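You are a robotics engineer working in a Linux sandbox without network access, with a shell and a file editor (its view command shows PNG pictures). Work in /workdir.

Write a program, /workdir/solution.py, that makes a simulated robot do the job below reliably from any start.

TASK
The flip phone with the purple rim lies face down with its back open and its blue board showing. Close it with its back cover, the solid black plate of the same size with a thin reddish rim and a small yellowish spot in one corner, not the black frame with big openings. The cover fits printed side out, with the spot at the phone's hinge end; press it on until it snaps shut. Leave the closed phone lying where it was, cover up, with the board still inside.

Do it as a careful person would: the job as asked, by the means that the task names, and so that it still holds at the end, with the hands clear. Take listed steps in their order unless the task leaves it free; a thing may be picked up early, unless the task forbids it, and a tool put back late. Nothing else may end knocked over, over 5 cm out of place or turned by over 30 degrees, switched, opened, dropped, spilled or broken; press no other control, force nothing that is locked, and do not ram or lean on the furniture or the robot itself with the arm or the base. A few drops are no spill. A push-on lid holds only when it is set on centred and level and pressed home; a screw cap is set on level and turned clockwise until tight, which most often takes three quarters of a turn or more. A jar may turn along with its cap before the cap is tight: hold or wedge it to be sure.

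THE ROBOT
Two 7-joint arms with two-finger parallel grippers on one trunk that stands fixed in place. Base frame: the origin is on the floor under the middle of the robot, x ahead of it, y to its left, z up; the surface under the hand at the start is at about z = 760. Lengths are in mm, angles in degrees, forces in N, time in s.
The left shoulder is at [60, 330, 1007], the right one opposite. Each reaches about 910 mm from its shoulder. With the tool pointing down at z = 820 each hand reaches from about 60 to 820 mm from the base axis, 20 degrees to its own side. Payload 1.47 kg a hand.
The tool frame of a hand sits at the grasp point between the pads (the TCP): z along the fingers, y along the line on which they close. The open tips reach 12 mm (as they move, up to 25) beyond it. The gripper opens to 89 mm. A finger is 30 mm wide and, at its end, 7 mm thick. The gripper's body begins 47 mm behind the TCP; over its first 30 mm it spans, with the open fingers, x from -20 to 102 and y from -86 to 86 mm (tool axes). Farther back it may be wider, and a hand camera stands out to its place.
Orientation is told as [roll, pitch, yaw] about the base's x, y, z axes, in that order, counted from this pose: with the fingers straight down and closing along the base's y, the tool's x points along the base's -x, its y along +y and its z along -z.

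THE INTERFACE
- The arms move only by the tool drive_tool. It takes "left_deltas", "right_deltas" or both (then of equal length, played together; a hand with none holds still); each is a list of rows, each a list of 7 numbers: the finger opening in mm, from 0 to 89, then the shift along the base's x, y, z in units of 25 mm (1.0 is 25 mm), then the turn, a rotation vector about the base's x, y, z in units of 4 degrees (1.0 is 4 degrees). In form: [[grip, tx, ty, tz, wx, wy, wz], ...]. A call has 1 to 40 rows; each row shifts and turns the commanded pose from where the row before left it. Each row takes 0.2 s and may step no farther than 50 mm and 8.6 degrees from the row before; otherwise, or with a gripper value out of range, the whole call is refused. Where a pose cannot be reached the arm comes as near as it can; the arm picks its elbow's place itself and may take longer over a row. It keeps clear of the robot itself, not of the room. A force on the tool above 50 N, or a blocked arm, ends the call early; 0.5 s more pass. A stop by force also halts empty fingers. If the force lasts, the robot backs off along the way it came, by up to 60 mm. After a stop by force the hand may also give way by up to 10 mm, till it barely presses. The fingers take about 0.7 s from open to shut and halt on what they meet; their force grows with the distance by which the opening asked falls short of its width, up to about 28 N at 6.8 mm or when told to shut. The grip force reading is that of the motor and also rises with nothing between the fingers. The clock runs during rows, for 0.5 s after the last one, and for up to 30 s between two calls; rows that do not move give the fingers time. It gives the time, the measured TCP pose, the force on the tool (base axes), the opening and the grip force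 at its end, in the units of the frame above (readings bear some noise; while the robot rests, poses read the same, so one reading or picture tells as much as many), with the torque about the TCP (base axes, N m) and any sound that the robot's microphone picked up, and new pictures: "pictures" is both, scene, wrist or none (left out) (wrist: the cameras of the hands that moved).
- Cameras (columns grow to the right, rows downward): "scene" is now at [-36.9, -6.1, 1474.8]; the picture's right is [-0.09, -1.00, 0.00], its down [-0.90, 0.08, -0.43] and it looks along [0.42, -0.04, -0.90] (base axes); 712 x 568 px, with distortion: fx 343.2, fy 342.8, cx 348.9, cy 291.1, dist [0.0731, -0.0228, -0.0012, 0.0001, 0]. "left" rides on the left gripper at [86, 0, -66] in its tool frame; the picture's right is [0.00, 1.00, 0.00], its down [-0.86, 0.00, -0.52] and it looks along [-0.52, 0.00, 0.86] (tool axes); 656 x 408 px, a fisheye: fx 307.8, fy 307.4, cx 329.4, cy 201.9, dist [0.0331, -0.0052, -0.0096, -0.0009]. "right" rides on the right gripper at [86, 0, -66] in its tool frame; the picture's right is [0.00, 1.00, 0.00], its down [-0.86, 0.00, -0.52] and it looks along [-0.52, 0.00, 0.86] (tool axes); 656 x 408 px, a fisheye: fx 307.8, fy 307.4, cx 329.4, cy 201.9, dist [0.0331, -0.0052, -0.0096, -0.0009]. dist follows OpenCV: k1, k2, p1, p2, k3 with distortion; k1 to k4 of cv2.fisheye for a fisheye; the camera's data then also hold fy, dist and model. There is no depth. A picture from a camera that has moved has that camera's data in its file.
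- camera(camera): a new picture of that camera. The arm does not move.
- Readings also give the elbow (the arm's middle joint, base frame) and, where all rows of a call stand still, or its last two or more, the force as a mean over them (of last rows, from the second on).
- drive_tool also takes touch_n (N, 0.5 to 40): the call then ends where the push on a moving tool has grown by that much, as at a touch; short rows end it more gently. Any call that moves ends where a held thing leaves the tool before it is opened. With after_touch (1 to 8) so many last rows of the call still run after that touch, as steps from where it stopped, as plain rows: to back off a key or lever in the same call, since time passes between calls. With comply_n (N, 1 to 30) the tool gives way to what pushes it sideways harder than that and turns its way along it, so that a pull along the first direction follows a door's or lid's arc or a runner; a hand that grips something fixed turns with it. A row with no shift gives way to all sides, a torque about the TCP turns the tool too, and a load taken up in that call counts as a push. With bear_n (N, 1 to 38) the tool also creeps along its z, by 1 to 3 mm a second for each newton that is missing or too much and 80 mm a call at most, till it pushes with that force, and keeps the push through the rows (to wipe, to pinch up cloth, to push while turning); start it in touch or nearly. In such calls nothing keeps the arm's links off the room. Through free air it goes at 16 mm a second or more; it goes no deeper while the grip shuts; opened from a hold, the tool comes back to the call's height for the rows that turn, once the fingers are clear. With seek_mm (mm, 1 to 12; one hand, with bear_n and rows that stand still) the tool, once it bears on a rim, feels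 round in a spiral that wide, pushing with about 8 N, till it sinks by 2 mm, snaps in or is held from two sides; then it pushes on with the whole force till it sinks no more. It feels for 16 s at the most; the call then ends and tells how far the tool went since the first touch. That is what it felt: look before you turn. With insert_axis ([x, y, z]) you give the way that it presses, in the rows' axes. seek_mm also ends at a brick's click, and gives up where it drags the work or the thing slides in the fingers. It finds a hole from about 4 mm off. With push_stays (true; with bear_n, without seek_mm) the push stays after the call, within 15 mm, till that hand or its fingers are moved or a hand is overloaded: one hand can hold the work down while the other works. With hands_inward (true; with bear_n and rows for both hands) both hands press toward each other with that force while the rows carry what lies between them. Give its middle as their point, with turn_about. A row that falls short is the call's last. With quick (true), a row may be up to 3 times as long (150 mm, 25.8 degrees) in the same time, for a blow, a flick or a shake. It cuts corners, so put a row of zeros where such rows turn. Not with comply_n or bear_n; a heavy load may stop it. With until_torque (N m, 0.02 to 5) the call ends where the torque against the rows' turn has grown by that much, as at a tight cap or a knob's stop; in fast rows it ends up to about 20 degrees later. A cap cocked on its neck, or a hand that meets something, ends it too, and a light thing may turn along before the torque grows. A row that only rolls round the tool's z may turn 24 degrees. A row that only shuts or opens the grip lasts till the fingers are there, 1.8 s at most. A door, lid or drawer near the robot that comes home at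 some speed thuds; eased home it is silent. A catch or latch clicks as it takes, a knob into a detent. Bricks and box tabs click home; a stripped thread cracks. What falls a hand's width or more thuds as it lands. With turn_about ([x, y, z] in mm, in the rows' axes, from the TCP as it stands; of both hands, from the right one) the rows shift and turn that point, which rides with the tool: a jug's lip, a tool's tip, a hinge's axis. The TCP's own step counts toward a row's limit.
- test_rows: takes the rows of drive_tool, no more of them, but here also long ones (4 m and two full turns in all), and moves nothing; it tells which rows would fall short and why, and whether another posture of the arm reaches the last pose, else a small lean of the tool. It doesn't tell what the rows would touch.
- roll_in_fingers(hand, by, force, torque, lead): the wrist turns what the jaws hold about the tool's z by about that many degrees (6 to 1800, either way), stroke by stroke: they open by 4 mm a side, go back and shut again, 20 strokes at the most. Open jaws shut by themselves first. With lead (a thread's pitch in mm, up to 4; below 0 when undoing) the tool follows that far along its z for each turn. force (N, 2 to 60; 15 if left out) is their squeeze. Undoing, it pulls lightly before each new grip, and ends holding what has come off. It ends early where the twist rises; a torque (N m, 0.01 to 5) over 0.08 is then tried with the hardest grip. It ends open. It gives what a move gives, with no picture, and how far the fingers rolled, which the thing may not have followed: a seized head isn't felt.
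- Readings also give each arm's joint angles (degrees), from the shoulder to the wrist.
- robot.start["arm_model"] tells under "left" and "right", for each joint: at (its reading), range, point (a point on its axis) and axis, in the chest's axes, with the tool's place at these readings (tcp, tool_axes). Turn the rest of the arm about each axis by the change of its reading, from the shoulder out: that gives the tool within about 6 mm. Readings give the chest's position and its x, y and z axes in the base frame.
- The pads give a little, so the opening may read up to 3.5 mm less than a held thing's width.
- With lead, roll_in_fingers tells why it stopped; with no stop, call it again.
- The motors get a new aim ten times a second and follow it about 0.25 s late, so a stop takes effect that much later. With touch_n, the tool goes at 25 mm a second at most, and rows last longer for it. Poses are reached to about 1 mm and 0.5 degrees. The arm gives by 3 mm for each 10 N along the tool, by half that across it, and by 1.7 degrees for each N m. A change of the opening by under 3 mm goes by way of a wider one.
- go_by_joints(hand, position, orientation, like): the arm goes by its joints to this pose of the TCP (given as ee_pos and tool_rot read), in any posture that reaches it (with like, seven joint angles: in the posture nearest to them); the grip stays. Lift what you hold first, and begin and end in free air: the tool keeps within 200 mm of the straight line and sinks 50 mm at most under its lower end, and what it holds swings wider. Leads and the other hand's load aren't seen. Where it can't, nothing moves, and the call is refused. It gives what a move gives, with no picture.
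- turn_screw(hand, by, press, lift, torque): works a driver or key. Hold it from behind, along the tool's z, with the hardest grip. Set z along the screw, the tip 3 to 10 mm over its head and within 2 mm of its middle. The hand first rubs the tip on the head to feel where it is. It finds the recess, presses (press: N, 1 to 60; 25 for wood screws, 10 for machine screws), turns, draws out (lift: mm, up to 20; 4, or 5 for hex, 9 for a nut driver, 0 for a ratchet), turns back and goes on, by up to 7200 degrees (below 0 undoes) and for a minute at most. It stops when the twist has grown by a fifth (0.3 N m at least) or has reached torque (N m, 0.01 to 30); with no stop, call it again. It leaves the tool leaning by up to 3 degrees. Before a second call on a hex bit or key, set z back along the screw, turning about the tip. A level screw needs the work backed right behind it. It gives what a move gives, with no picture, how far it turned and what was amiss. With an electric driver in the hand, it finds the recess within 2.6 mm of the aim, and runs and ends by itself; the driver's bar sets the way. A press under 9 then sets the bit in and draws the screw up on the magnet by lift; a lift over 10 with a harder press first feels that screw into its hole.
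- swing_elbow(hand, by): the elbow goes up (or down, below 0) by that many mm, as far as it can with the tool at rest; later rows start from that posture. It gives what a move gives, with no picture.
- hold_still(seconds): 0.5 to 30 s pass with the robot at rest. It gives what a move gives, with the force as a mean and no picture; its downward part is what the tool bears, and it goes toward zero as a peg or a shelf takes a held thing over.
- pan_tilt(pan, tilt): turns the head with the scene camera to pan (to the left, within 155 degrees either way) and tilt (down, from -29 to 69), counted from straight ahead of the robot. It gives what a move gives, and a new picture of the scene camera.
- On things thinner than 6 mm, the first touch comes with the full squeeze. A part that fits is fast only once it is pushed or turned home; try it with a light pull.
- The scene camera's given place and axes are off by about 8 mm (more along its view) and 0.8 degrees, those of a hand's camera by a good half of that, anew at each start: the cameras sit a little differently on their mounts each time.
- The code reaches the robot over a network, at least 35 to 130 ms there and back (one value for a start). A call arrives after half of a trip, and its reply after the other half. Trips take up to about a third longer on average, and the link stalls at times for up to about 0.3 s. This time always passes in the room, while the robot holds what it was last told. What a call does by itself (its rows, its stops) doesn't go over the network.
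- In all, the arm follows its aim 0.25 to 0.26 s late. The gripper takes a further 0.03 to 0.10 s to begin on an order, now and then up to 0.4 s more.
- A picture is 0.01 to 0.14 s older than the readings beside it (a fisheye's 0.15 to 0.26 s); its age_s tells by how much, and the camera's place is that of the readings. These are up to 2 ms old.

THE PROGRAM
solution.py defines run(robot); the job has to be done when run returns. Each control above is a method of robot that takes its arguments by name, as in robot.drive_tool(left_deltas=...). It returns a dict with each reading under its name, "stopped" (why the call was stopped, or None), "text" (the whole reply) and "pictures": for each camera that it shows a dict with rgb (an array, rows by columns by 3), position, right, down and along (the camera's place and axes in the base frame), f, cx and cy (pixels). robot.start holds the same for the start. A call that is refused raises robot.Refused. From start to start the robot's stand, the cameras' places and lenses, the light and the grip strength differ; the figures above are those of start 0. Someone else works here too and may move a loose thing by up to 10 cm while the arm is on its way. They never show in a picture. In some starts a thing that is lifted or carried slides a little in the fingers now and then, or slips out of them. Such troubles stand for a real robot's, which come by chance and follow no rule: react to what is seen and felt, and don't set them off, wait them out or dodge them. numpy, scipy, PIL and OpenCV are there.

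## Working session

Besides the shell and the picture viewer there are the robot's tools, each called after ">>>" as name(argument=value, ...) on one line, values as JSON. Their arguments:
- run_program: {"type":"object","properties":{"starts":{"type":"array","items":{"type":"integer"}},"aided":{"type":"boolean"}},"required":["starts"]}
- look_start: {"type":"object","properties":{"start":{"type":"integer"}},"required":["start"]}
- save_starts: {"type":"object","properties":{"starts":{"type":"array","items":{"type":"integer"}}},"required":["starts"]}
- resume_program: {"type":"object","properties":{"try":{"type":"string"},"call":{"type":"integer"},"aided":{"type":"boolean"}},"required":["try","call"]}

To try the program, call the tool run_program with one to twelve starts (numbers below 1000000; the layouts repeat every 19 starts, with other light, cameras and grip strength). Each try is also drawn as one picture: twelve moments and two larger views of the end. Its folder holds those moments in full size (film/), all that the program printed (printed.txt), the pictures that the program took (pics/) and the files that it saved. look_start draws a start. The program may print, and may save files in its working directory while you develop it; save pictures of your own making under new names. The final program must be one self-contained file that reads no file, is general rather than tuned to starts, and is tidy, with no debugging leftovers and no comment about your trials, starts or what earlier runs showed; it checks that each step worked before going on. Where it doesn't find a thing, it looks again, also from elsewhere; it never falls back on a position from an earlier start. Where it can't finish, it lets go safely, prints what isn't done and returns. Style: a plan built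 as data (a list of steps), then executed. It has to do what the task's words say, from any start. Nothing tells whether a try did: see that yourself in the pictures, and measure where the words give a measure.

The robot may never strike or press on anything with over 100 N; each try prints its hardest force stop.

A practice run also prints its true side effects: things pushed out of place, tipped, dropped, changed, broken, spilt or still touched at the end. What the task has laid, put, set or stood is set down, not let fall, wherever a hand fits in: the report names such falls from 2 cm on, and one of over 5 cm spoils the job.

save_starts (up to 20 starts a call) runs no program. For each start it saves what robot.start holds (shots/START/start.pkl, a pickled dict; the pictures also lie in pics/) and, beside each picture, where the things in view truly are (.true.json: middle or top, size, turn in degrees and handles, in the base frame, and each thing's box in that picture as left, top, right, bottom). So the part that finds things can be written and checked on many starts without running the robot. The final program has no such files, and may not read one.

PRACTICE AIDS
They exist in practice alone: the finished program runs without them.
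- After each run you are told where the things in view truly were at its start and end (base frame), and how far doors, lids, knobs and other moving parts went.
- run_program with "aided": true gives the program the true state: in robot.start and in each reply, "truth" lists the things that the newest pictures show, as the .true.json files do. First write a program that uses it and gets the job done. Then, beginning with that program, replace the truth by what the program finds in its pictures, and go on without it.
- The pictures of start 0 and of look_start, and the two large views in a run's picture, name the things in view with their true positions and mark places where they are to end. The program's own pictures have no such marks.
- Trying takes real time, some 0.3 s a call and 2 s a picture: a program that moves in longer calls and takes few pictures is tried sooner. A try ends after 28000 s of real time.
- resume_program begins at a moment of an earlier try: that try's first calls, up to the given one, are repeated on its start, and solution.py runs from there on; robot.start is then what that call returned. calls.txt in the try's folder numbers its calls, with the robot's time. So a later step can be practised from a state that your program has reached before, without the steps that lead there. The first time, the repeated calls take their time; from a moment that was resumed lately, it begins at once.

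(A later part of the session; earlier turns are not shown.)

View /workdir/pics/all_r.png

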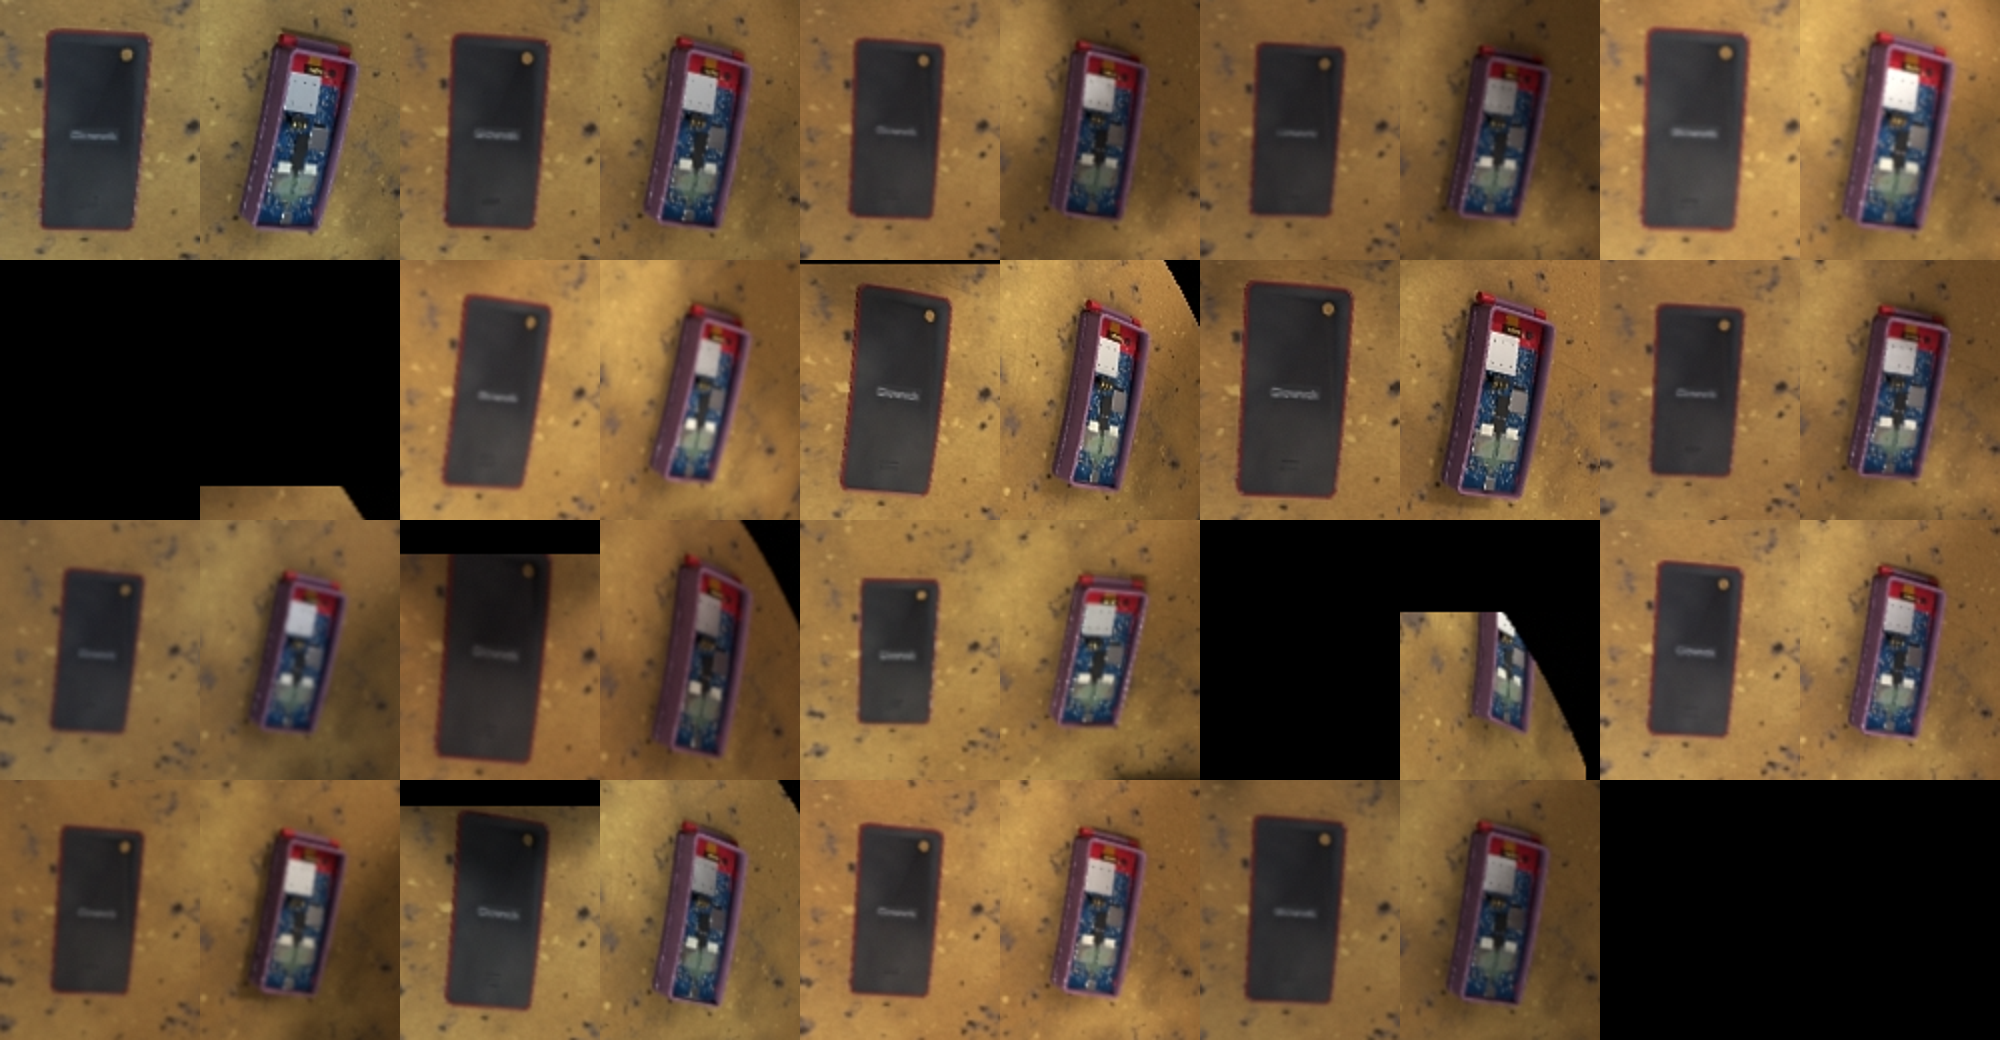

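>>> run_program(starts=[0], aided=true)

```text
start 0: the program ran to its end; ended at 23 s after 10 calls; force stops 0; side effects: none; picture: runs/002_start0/film.png
truly, at the start (base frame, mm): flip phone middle [430.0, 100.0, 773.0], turned 90.0 degrees; alcohol spray trigger middle [590.0, 369.0, 940.0], turned to -0.0 degrees (shut 0.0, open 20.0); phone back cover middle [430.0, -80.0, 761.0], turned 90.0 degrees; parts tray middle [585.0, 200.0, 768.0], turned 90.0 degrees; alcohol spray middle [590.0, 400.0, 872.0], turned 90.0 degrees; phone main board middle [430.0, 100.0, 774.0], turned 90.0 degrees; dead battery tin middle [585.0, 318.0, 777.0], turned 90.0 degrees; flip phone lid middle [430.0, 100.0, 763.0], turned to -0.0 degrees (shut 0.0, open 160.0); folded bubble wrap middle [756.0, 214.0, 768.0], turned 73.0 degrees; inverter carton middle [680.0, -329.0, 796.0], turned 105.0 degrees; plastic jar middle [728.0, 12.0, 801.0], turned 86.0 degrees; glue tube middle [776.0, 123.0, 782.0], turned 58.0 degrees; radio board middle [758.0, 99.0, 761.0], turned 98.0 degrees; screen guard pack middle [721.0, -272.0, 763.0], turned 100.0 degrees; navy round cell middle [757.0, -177.0, 769.0], turned 92.0 degrees; loudspeaker middle [751.0, -54.0, 773.0], turned 90.0 degrees
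truly, at the end (base frame, mm): flip phone middle [430.0, 99.0, 773.0], turned 90.0 degrees; battery spring pins middle [420.0, 91.0, 775.0], slid to -0.0 (shut 0.0, open 3.0); phone main board middle [430.0, 99.0, 774.0], turned 90.0 degrees; flip phone lid middle [430.0, 99.0, 763.0], turned to -0.0 degrees (shut 0.0, open 160.0); display spring pins middle [388.0, 99.0, 771.0], slid to -0.0 (shut 0.0, open 1.0); phone back cover middle [430.0, -80.0, 761.0], turned 90.0 degrees; parts tray middle [585.0, 200.0, 768.0], turned 90.0 degrees; alcohol spray trigger middle [590.0, 369.0, 940.0], turned to -0.0 degrees (shut 0.0, open 20.0); dead battery tin middle [585.0, 318.0, 777.0], turned 90.0 degrees; plastic jar middle [728.0, 12.0, 801.0], turned 86.0 degrees; alcohol spray middle [590.0, 400.0, 872.0], turned 90.0 degrees; radio board middle [758.0, 99.0, 761.0], turned 98.0 degrees; glue tube middle [776.0, 123.0, 782.0], turned 58.0 degrees; folded bubble wrap middle [756.0, 214.0, 768.0], turned 73.0 degrees; loudspeaker middle [751.0, -54.0, 773.0], turned 90.0 degrees; bright round cell middle [809.0, 164.0, 785.0], turned 70.0 degrees
truly, parts that move: alcohol spray trigger turns from 0 (shut) to 20 (open) degrees: -0 at the start, -0 to -0 on the way, -0 at the end; flip phone lid turns from 0 (shut) to 160 (open) degrees: -0 at the start, -0 to -0 on the way, -0 at the end; battery spring pins slides from 0 (shut) to 3 (open) mm: -0 at the start, -0 to -0 on the way, -0 at the end; display spring pins slides from 0 (shut) to 1 (open) mm: -0 at the start, -0 to -0 on the way, -0 at the end
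 [-0.02, -0.01, -0.01]
left_width: 88.3
left_finger_force: 0.1
left_joint angles: [73.2, -42.7, -47.8, 115.2, -30.4, 95.6, -149.1]
left_elbow: [48.7, 506.1, 1247.6]
right_ee_pos: [428.3, 99.5, 803.8]
right_tool_rot: [0.2, 0.0, 86.0]
right_contact_force: [0.7, -0.1, 0.1]
right_ft_torque: [-0.03, -0.02, -0.02]
right_width: 88.8
right_finger_force: 0.1
right_joint angles: [-7.9, 88.8, 95.3, 98.5, -87.9, 95.1, -175.3]
right_elbow: [357.9, -316.1, 1015.8]
right hand out of reach, approached as far as the arm can: row 15 (row 15: joint 7 at its end (1 is at the shoulder); short by 3.0 mm and 4.0 degrees)
right joints allow a turn about the tool's z of: [350.0, 0.0]
chest position: [-0.0, -0.2, 1007.0]
chest axes: [[1.0, 0.0, 0.0], [0.0, 1.0, 0.0], [0.0, 0.0, 1.0]]
head pan, tilt: [-5.4, 64.8]
time: 22.1
left_ee_pos: [420.0, 330.2, 1099.9]
left_tool_rot: [0.0, -0.1, 0.0]
left_contact_force: [-0.9, -0.7, 0.2]
left_mean force: [0.13, 0.09, 0.04]
left_ft_torque: [-0.01, -0.01, 0.01]
left_width: 88.3
left_finger_force: 0.1
left_joint angles: [73.2, -42.7, -47.8, 115.2, -30.4, 95.6, -149.1]
left_elbow: [48.7, 506.1, 1247.6]
right_ee_pos: [431.1, 98.3, 802.7]
right_tool_rot: [0.1, 0.1, 0.3]
right_contact_force: [-0.3, 0.7, -0.4]
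right_mean force: [-0.08, -0.04, 0.2]
right_ft_torque: [0.01, -0.01, 0.01]
right_width: 0.1
right_finger_force: 22.5
right_joint angles: [-8.3, 87.6, 94.2, 98.5, -86.9, 93.7, -89.8]
right_elbow: [359.0, -319.3, 1024.6]
right joints allow a turn about the tool's z of: [260.0, -80.0]
chest position: [-0.0, -0.2, 1007.0]
chest axes: [[1.0, 0.0, 0.0], [0.0, 1.0, 0.0], [0.0, 0.0, 1.0]]
head pan, tilt: [-5.4, 64.8]
time: 23.2
left_ee_pos: [420.0, 330.1, 1099.9]
left_tool_rot: [0.0, -0.1, 0.0]
left_contact_force: [-0.1, 0.5, 1.0]
left_mean force: [0.15, -0.14, -0.05]
left_ft_torque: [0.01, 0.06, -0.01]
left_width: 88.3
left_finger_force: 0.1
left_joint angles: [73.2, -42.7, -47.8, 115.2, -30.4, 95.6, -149.1]
left_elbow: [48.7, 506.1, 1247.6]
right_ee_pos: [429.8, 100.7, 803.0]
right_tool_rot: [-0.2, 0.0, -0.2]
right_contact_force: [0.0, -0.4, 0.4]
right_mean force: [-0.2, -0.02, 0.43]
right_ft_torque: [0.0, 0.02, 0.01]
right_width: 51.7
right_finger_force: 0.1
right_joint angles: [-7.6, 87.4, 94.0, 98.0, -86.8, 93.8, -89.2]
right_elbow: [358.4, -317.7, 1023.6]
right joints allow a turn about the tool's z of: [260.0, -80.0]
chest position: [-0.0, -0.2, 1007.0]
chest axes: [[1.0, 0.0, 0.0], [0.0, 1.0, 0.0], [0.0, 0.0, 1.0]]
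head pan, tilt: [-5.4, 64.8]
```

```bash
cd /workdir; ls -R runs/002_start0 | head -70; cat runs/002_start0/calls.txt | cut -c1-200; python3 -c "
from PIL import Image
import glob
fs=sorted(glob.glob('runs/002_start0/pics/*_right.png'))
print(fs)
W=Image.new('RGB',(3*656,4*408))
for i,f in enumerate(fs): W.paste(Image.open(f),((i%3)*656,(i//3)*408))
W.save('pics/m.png')
"
```

```text
runs/002_start0:
calls.txt
film
film.png
pics
printed.txt
solution.py

runs/002_start0/film:
00_0s.png
01_0s.png
02_5s.png
03_5s.png
04_12s.png
05_12s.png
06_13s.png
07_13s.png
08_22s.png
09_22s.png
10_23s.png
11_23s.png

runs/002_start0/pics:
000_left.json
000_left.png
000_right.json
000_right.png
000_scene.json
000_scene.png
002_right.json
002_right.png
003_right.json
003_right.png
005_right.json
005_right.png
006_right.json
006_right.png
007_right.json
007_right.png
009_right.json
009_right.png
009_scene.json
009_scene.png
010_right.json
010_right.png
011_right.json
011_right.png
013_right.json
013_right.png
1 2.1 s drive_tool
2 4.1 s drive_tool
3 5.4 s drive_tool
4 7.4 s drive_tool
5 9.7 s drive_tool
6 11.7 s drive_tool
7 13.0 s drive_tool
8 17.4 s drive_tool
9 22.1 s drive_tool
10 23.2 s drive_tool
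['runs/002_start0/pics/000_right.png', 'runs/002_start0/pics/002_right.png', 'runs/002_start0/pics/003_right.png', 'runs/002_start0/pics/005_right.png', 'runs/002_start0/pics/006_right.png', 'runs/002_start0/pics/007_right.png', 'runs/002_start0/pics/009_right.png', 'runs/002_start0/pics/010_right.png', 'runs/002_start0/pics/011_right.png', 'runs/002_start0/pics/013_right.png']
```

View /workdir/pics/m.png

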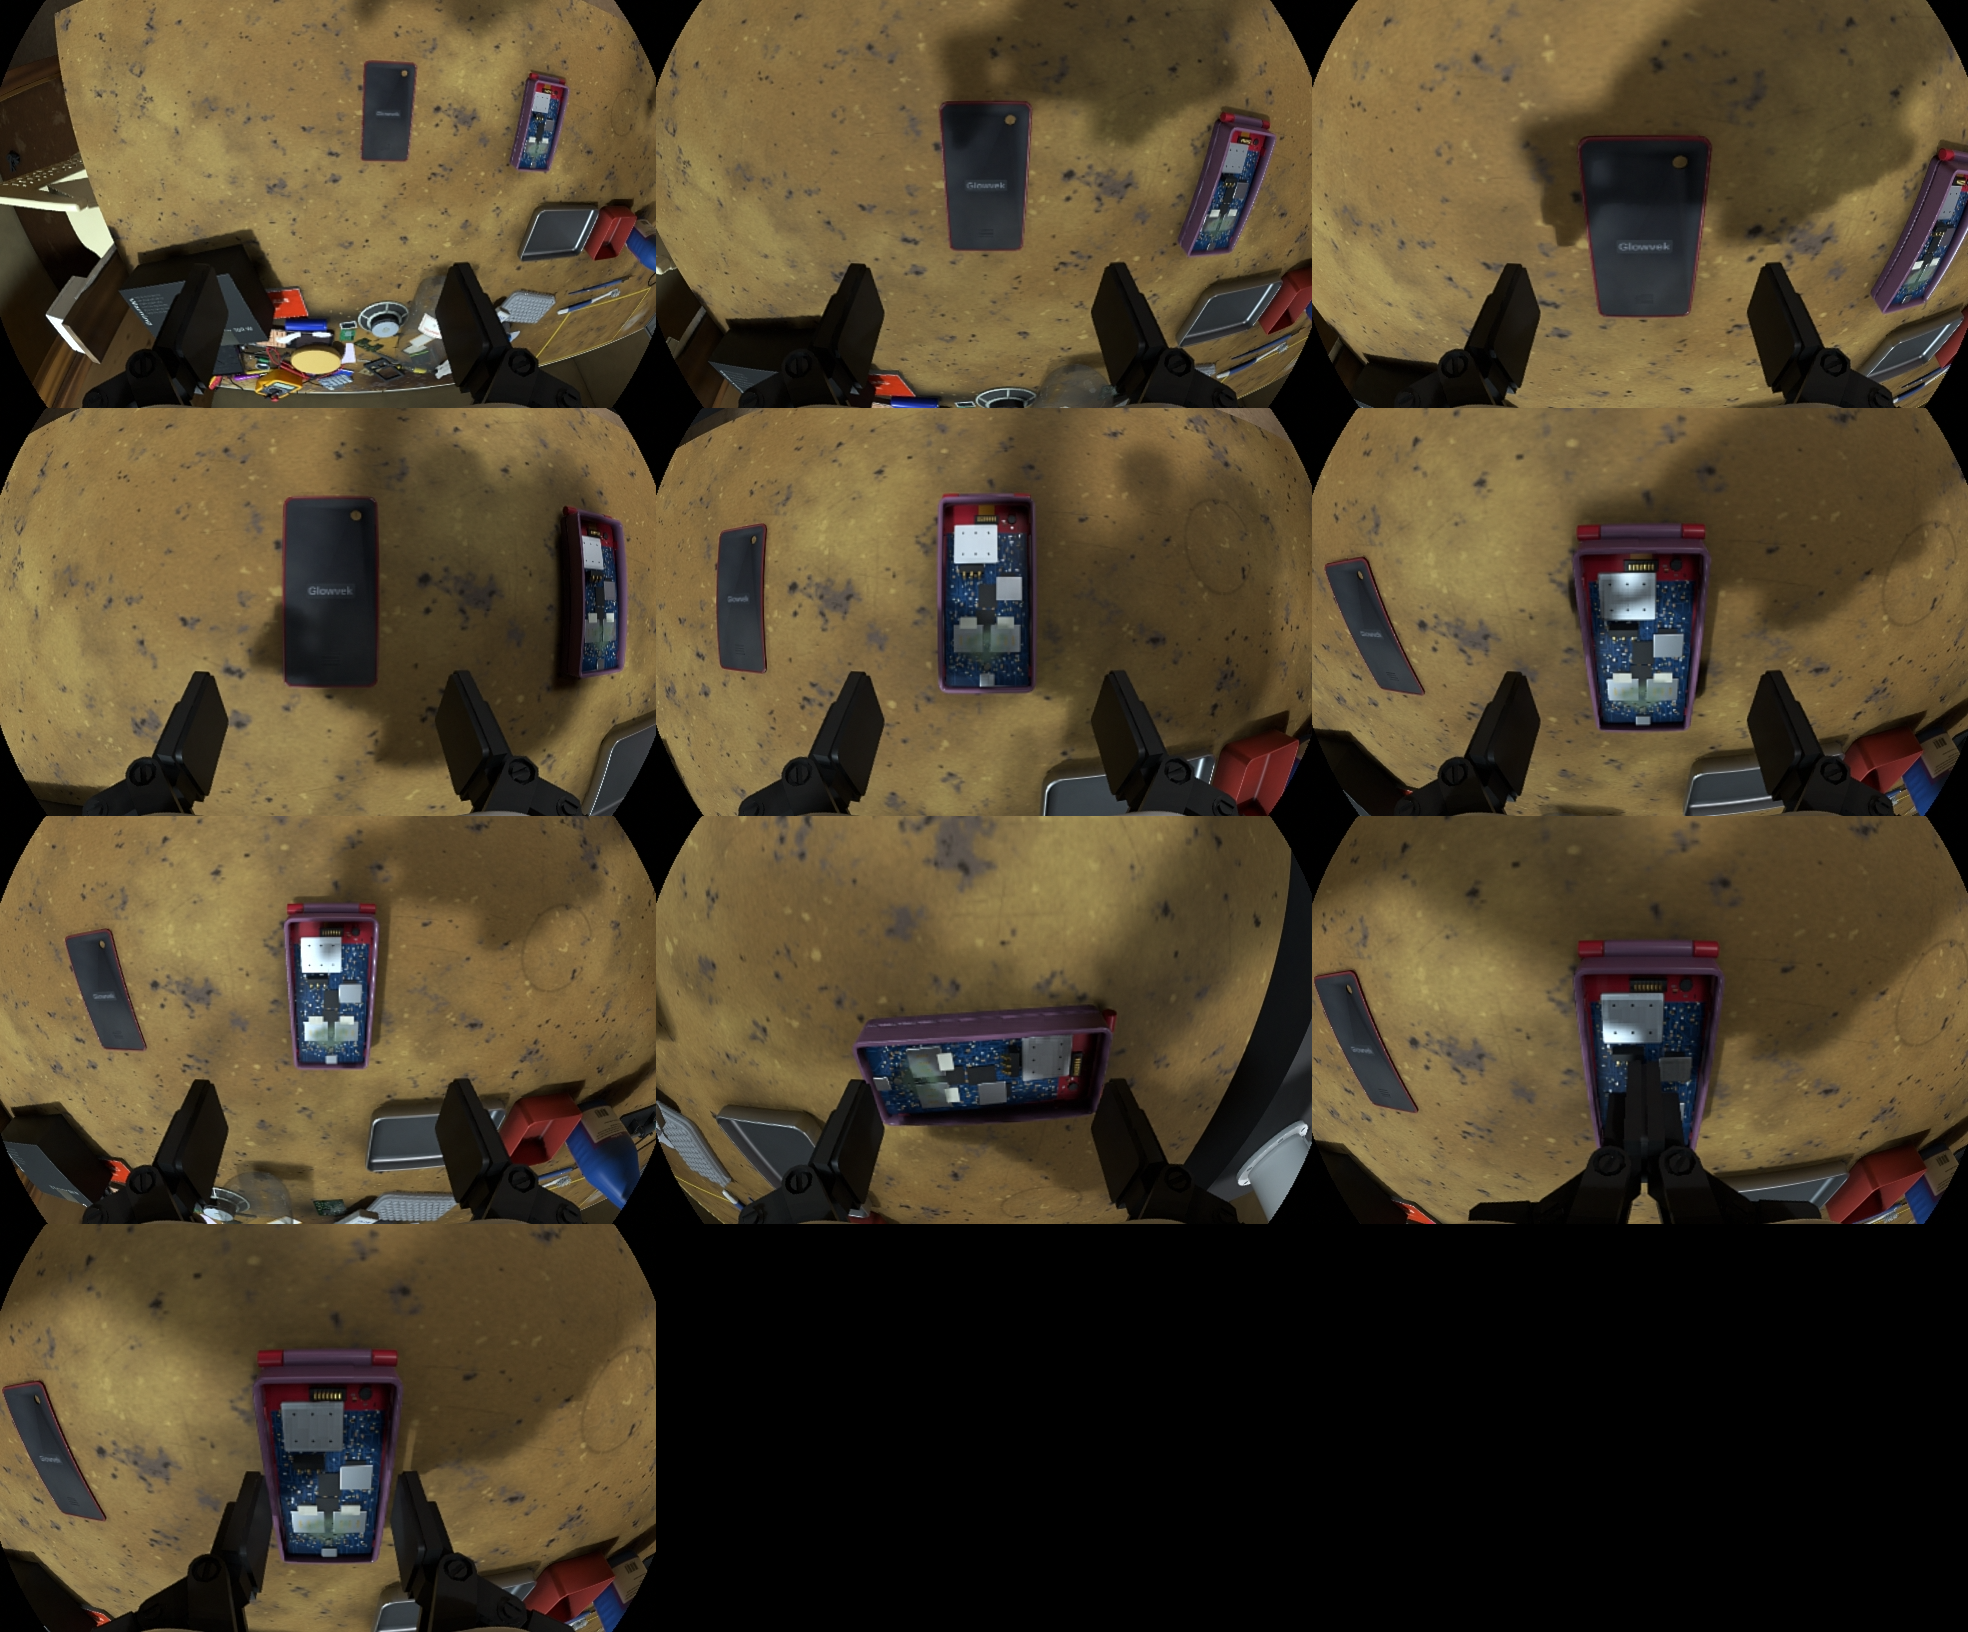

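View /workdir/runs/002_start0/film.png

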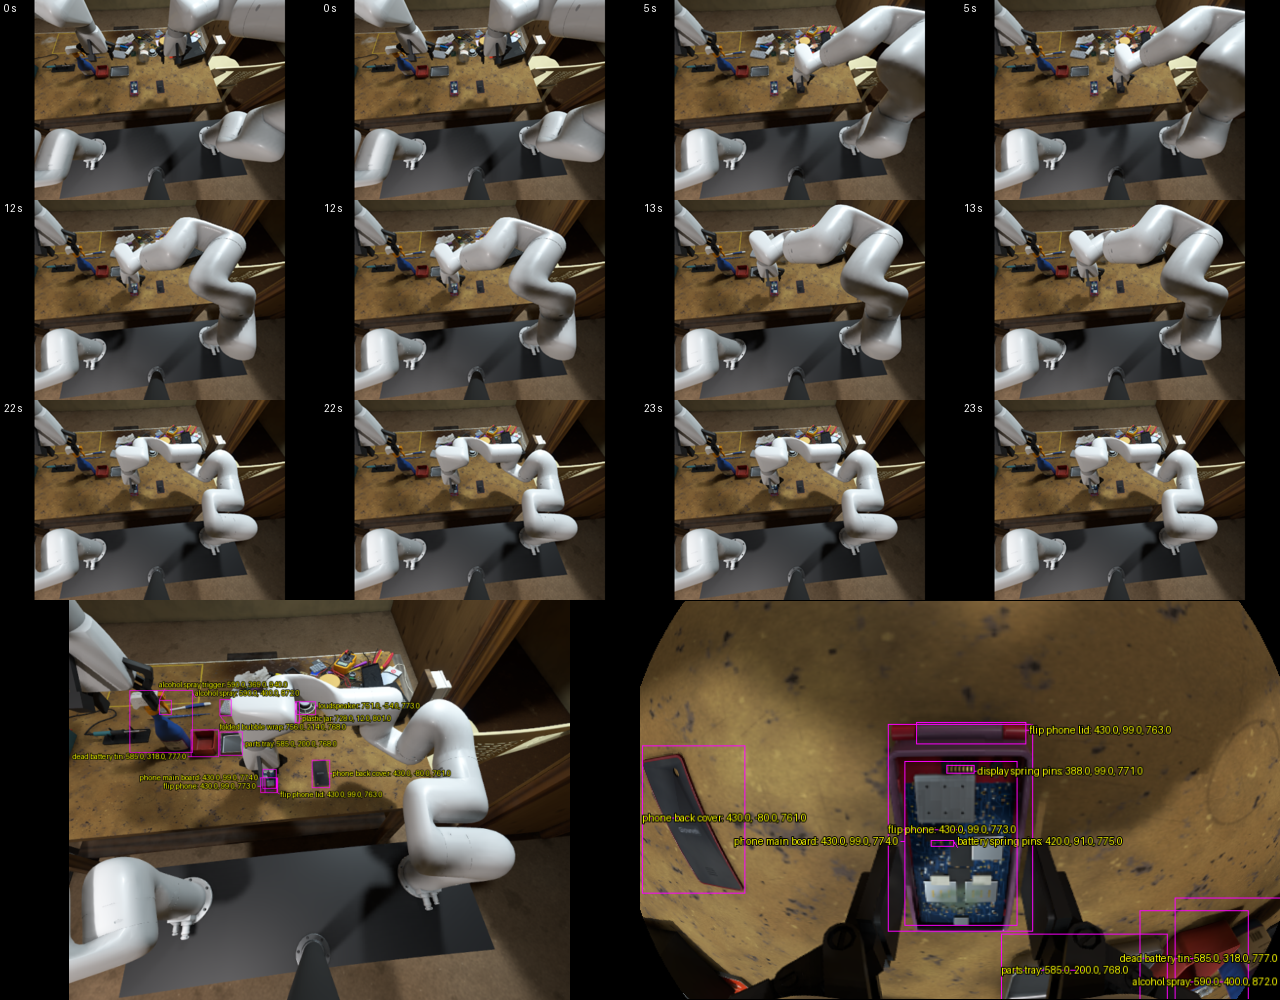

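```bash
cd /workdir; cat > lib.py <<'E'
import numpy as np
from scipy.spatial.transform import Rotation as Rot
class X:
    def __init__(s,robot):
        s.robot=robot; s.r=robot.start
    def show(s,hand,tag=''):
        r=s.r
        extra=[l for l in r['text'].split('\n') if not l.startswith(('left_','right_','chest','head','time')) and 'allow a turn' not in l]
        print(tag,'t',r['time'],r[hand+'_ee_pos'],r[hand+'_tool_rot'],'F',r[hand+'_contact_force'],r.get(hand+'_mean force'),'T',r[hand+'_ft_torque'],'w',r[hand+'_width'],r[hand+'_finger_force'],'stop',r['stopped'],extra)
        for t in r.get('truth',[]) or []:
            if t['name'] in('flip phone','phone back cover','phone main board'): print('      ',t['name'],t['centre'],t['yaw'],t['tilt'],t['foot_top_z'])
    def rows(s,hand,rows,tag='',**kw):
        s.r=s.robot.drive_tool(**{hand+'_deltas':[[float(v) for v in r] for r in rows]},**kw)
        s.show(hand,tag); return s.r
    def go(s,hand,p,rpy=(0,0,0),grip=89,step=30,tag='go',**kw):
        r=s.r
        p0=np.array(r[hand+'_ee_pos']);R0=Rot.from_euler('xyz',r[hand+'_tool_rot'],degrees=True)
        R1=Rot.from_euler('xyz',rpy,degrees=True)
        d=np.array(p)-p0;w=(R1*R0.inv()).as_rotvec(degrees=True)
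        n=int(max(1,np.ceil(np.linalg.norm(d)/step),np.ceil(np.linalg.norm(w)/6)))
        return s.rows(hand,[[grip,*(d/n/25),*(w/n/4)]]*n+[[grip,0,0,0,0,0,0]]*2,tag,**kw)
    def rel(s,hand,d,grip,n=1,still=2,tag='rel',**kw):
        d=np.array(d,float)
        return s.rows(hand,[[grip,*(d/n/25),0,0,0]]*n+[[grip,0,0,0,0,0,0]]*still,tag,**kw)
E
cat > exp.py <<'E'
def run(robot):
    x=X(robot)
    T={t['name']:t for t in robot.start['truth']}
    c=np.array(T['phone back cover']['centre']);p=np.array(T['flip phone']['centre'])
    x.go('left',[400,300,1100])
    R='right'
    for g in (89,70,62,56,52,46,20,0):
        x.go(R,[c[0],c[1]-120,792],grip=g)
        x.rel(R,[0,0,0],g,n=3)
        x.rel(R,[0,0,-30],g,n=30,still=0,touch_n=2,tag='touch %d'%g)
        x.rel(R,[0,0,0],g,n=3,tag='still')
        x.rel(R,[0,0,-1],g,n=1,still=4,tag='1 more')
        x.rel(R,[0,0,-1],g,n=1,still=4,tag='1 more')
        x.rel(R,[0,0,10],g,n=1,tag='up')
E
cat lib.py exp.py > solution.py
```

```text
(no output)
```

>>> run_program(starts=[0], aided=true)

```text
start 0: the program ran to its end; ended at 96 s after 57 calls; force stops 0; side effects: none; picture: runs/003_start0/film.png
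truly, at the start (base frame, mm): flip phone middle [430.0, 100.0, 773.0], turned 90.0 degrees; alcohol spray trigger middle [590.0, 369.0, 940.0], turned to -0.0 degrees (shut 0.0, open 20.0); phone back cover middle [430.0, -80.0, 761.0], turned 90.0 degrees; parts tray middle [585.0, 200.0, 768.0], turned 90.0 degrees; alcohol spray middle [590.0, 400.0, 872.0], turned 90.0 degrees; phone main board middle [430.0, 100.0, 774.0], turned 90.0 degrees; dead battery tin middle [585.0, 318.0, 777.0], turned 90.0 degrees; flip phone lid middle [430.0, 100.0, 763.0], turned to -0.0 degrees (shut 0.0, open 160.0); folded bubble wrap middle [756.0, 214.0, 768.0], turned 73.0 degrees; inverter carton middle [680.0, -329.0, 796.0], turned 105.0 degrees; plastic jar middle [728.0, 12.0, 801.0], turned 86.0 degrees; glue tube middle [776.0, 123.0, 782.0], turned 58.0 degrees; radio board middle [758.0, 99.0, 761.0], turned 98.0 degrees; screen guard pack middle [721.0, -272.0, 763.0], turned 100.0 degrees; navy round cell middle [757.0, -177.0, 769.0], turned 92.0 degrees; loudspeaker middle [751.0, -54.0, 773.0], turned 90.0 degrees
truly, at the end (base frame, mm): flip phone middle [430.0, 100.0, 773.0], turned 90.0 degrees; phone back cover middle [430.0, -80.0, 761.0], turned 90.0 degrees; inverter carton middle [680.0, -329.0, 796.0], turned 105.0 degrees; phone main board middle [430.0, 100.0, 774.0], turned 90.0 degrees; screen guard pack middle [721.0, -272.0, 763.0], turned 100.0 degrees; flip phone lid middle [430.0, 100.0, 763.0], turned to -0.0 degrees (shut 0.0, open 160.0); navy round cell middle [757.0, -177.0, 769.0], turned 92.0 degrees; alcohol spray middle [590.0, 400.0, 872.0], turned 90.0 degrees; small display frame middle [769.0, -110.0, 761.0], turned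 102.0 degrees; loudspeaker middle [751.0, -54.0, 773.0], turned 90.0 degrees; tissue wisp middle [782.0, -154.0, 771.0]; plastic jar middle [728.0, 12.0, 801.0], turned 86.0 degrees; tissue shred middle [794.0, -208.0, 771.0]; keypad phone middle [802.0, -202.0, 765.0], turned -7.0 degrees; earphone cable offcut middle [795.0, -283.0, 764.0]; dead battery tin middle [585.0, 318.0, 777.0], turned 90.0 degrees
truly, parts that move: alcohol spray trigger turns from 0 (shut) to 20 (open) degrees: -0 at the start, -0 to -0 on the way, -0 at the end; flip phone lid turns from 0 (shut) to 160 (open) degrees: -0 at the start, -0 to -0 on the way, -0 at the end
ne [430.0, 100.0, 773.0] 90.0 0 [767.0, 779.0]
       phone back cover [430.0, -80.0, 761.0] 90.0 0 [760.0, 762.0]
       phone main board [430.0, 100.0, 774.0] 90.0 4 [767.0, 781.0]
rel t 87.8 [430.0, -199.9, 791.8] [0.0, 0.0, 0.0] F [0.0, -0.3, -0.3] [-0.12, -0.06, -0.11] T [0.0, 0.0, -0.02] w 0.0 22.3 stop None []
       flip phone [430.0, 100.0, 773.0] 90.0 0 [767.0, 779.0]
       phone back cover [430.0, -80.0, 761.0] 90.0 0 [760.0, 762.0]
       phone main board [430.0, 100.0, 774.0] 90.0 4 [767.0, 781.0]
touch 0 t 90.3 [430.2, -200.0, 784.4] [0.0, 0.0, 0.0] F [-0.1, -0.4, -0.6] None T [0.01, 0.0, -0.04] w 0.0 22.8 stop stopped in row 10 (right hand): the force on the tool changed by as much as was asked; the commanded pose now lies on the row's line, as far along as the tool got ["stopped in row 10 (right hand): the force on the tool changed by as much as was asked; the commanded pose now lies on the row's line, as far along as the tool got"]
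       flip phone [430.0, 100.0, 773.0] 90.0 0 [767.0, 779.0]
       phone back cover [430.0, -80.0, 761.0] 90.0 0 [760.0, 762.0]
       phone main board [430.0, 100.0, 774.0] 90.0 4 [767.0, 781.0]
still t 91.8 [430.3, -200.0, 784.4] [0.0, 0.0, 0.0] F [0.3, -0.5, -0.2] [0.17, 0.03, 0.27] T [-0.01, -0.01, 0.01] w 0.0 22.6 stop None []
       flip phone [430.0, 100.0, 773.0] 90.0 0 [767.0, 779.0]
       phone back cover [430.0, -80.0, 761.0] 90.0 0 [760.0, 762.0]
       phone main board [430.0, 100.0, 774.0] 90.0 4 [767.0, 781.0]
1 more t 93.4 [430.3, -200.0, 784.3] [0.0, 0.0, 0.0] F [-1.1, -1.1, 2.7] [-0.91, -0.48, 2.92] T [0.0, 0.05, 0.0] w 0.0 22.9 stop None []
       flip phone [430.0, 100.0, 773.0] 90.0 0 [767.0, 779.0]
       phone back cover [430.0, -80.0, 761.0] 90.0 0 [760.0, 762.0]
       phone main board [430.0, 100.0, 774.0] 90.0 4 [767.0, 781.0]
1 more t 94.9 [430.3, -200.0, 784.3] [0.0, 0.0, 0.0] F [-1.6, -1.3, 5.6] [-1.78, -0.95, 5.45] T [0.0, 0.04, 0.0] w 0.0 22.5 stop None []
       flip phone [430.0, 100.0, 773.0] 90.0 0 [767.0, 779.0]
       phone back cover [430.0, -80.0, 761.0] 90.0 0 [760.0, 762.0]
       phone main board [430.0, 100.0, 774.0] 90.0 4 [767.0, 781.0]
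up t 96.1 [430.0, -200.1, 792.0] [0.0, 0.0, 0.0] F [-0.5, -0.3, -0.3] [0.08, -0.06, -0.14] T [0.01, 0.0, 0.0] w 0.0 22.7 stop None []
       flip phone [430.0, 100.0, 773.0] 90.0 0 [767.0, 779.0]
       phone back cover [430.0, -80.0, 761.0] 90.0 0 [760.0, 762.0]
       phone main board [430.0, 100.0, 774.0] 90.0 4 [767.0, 781.0]
```

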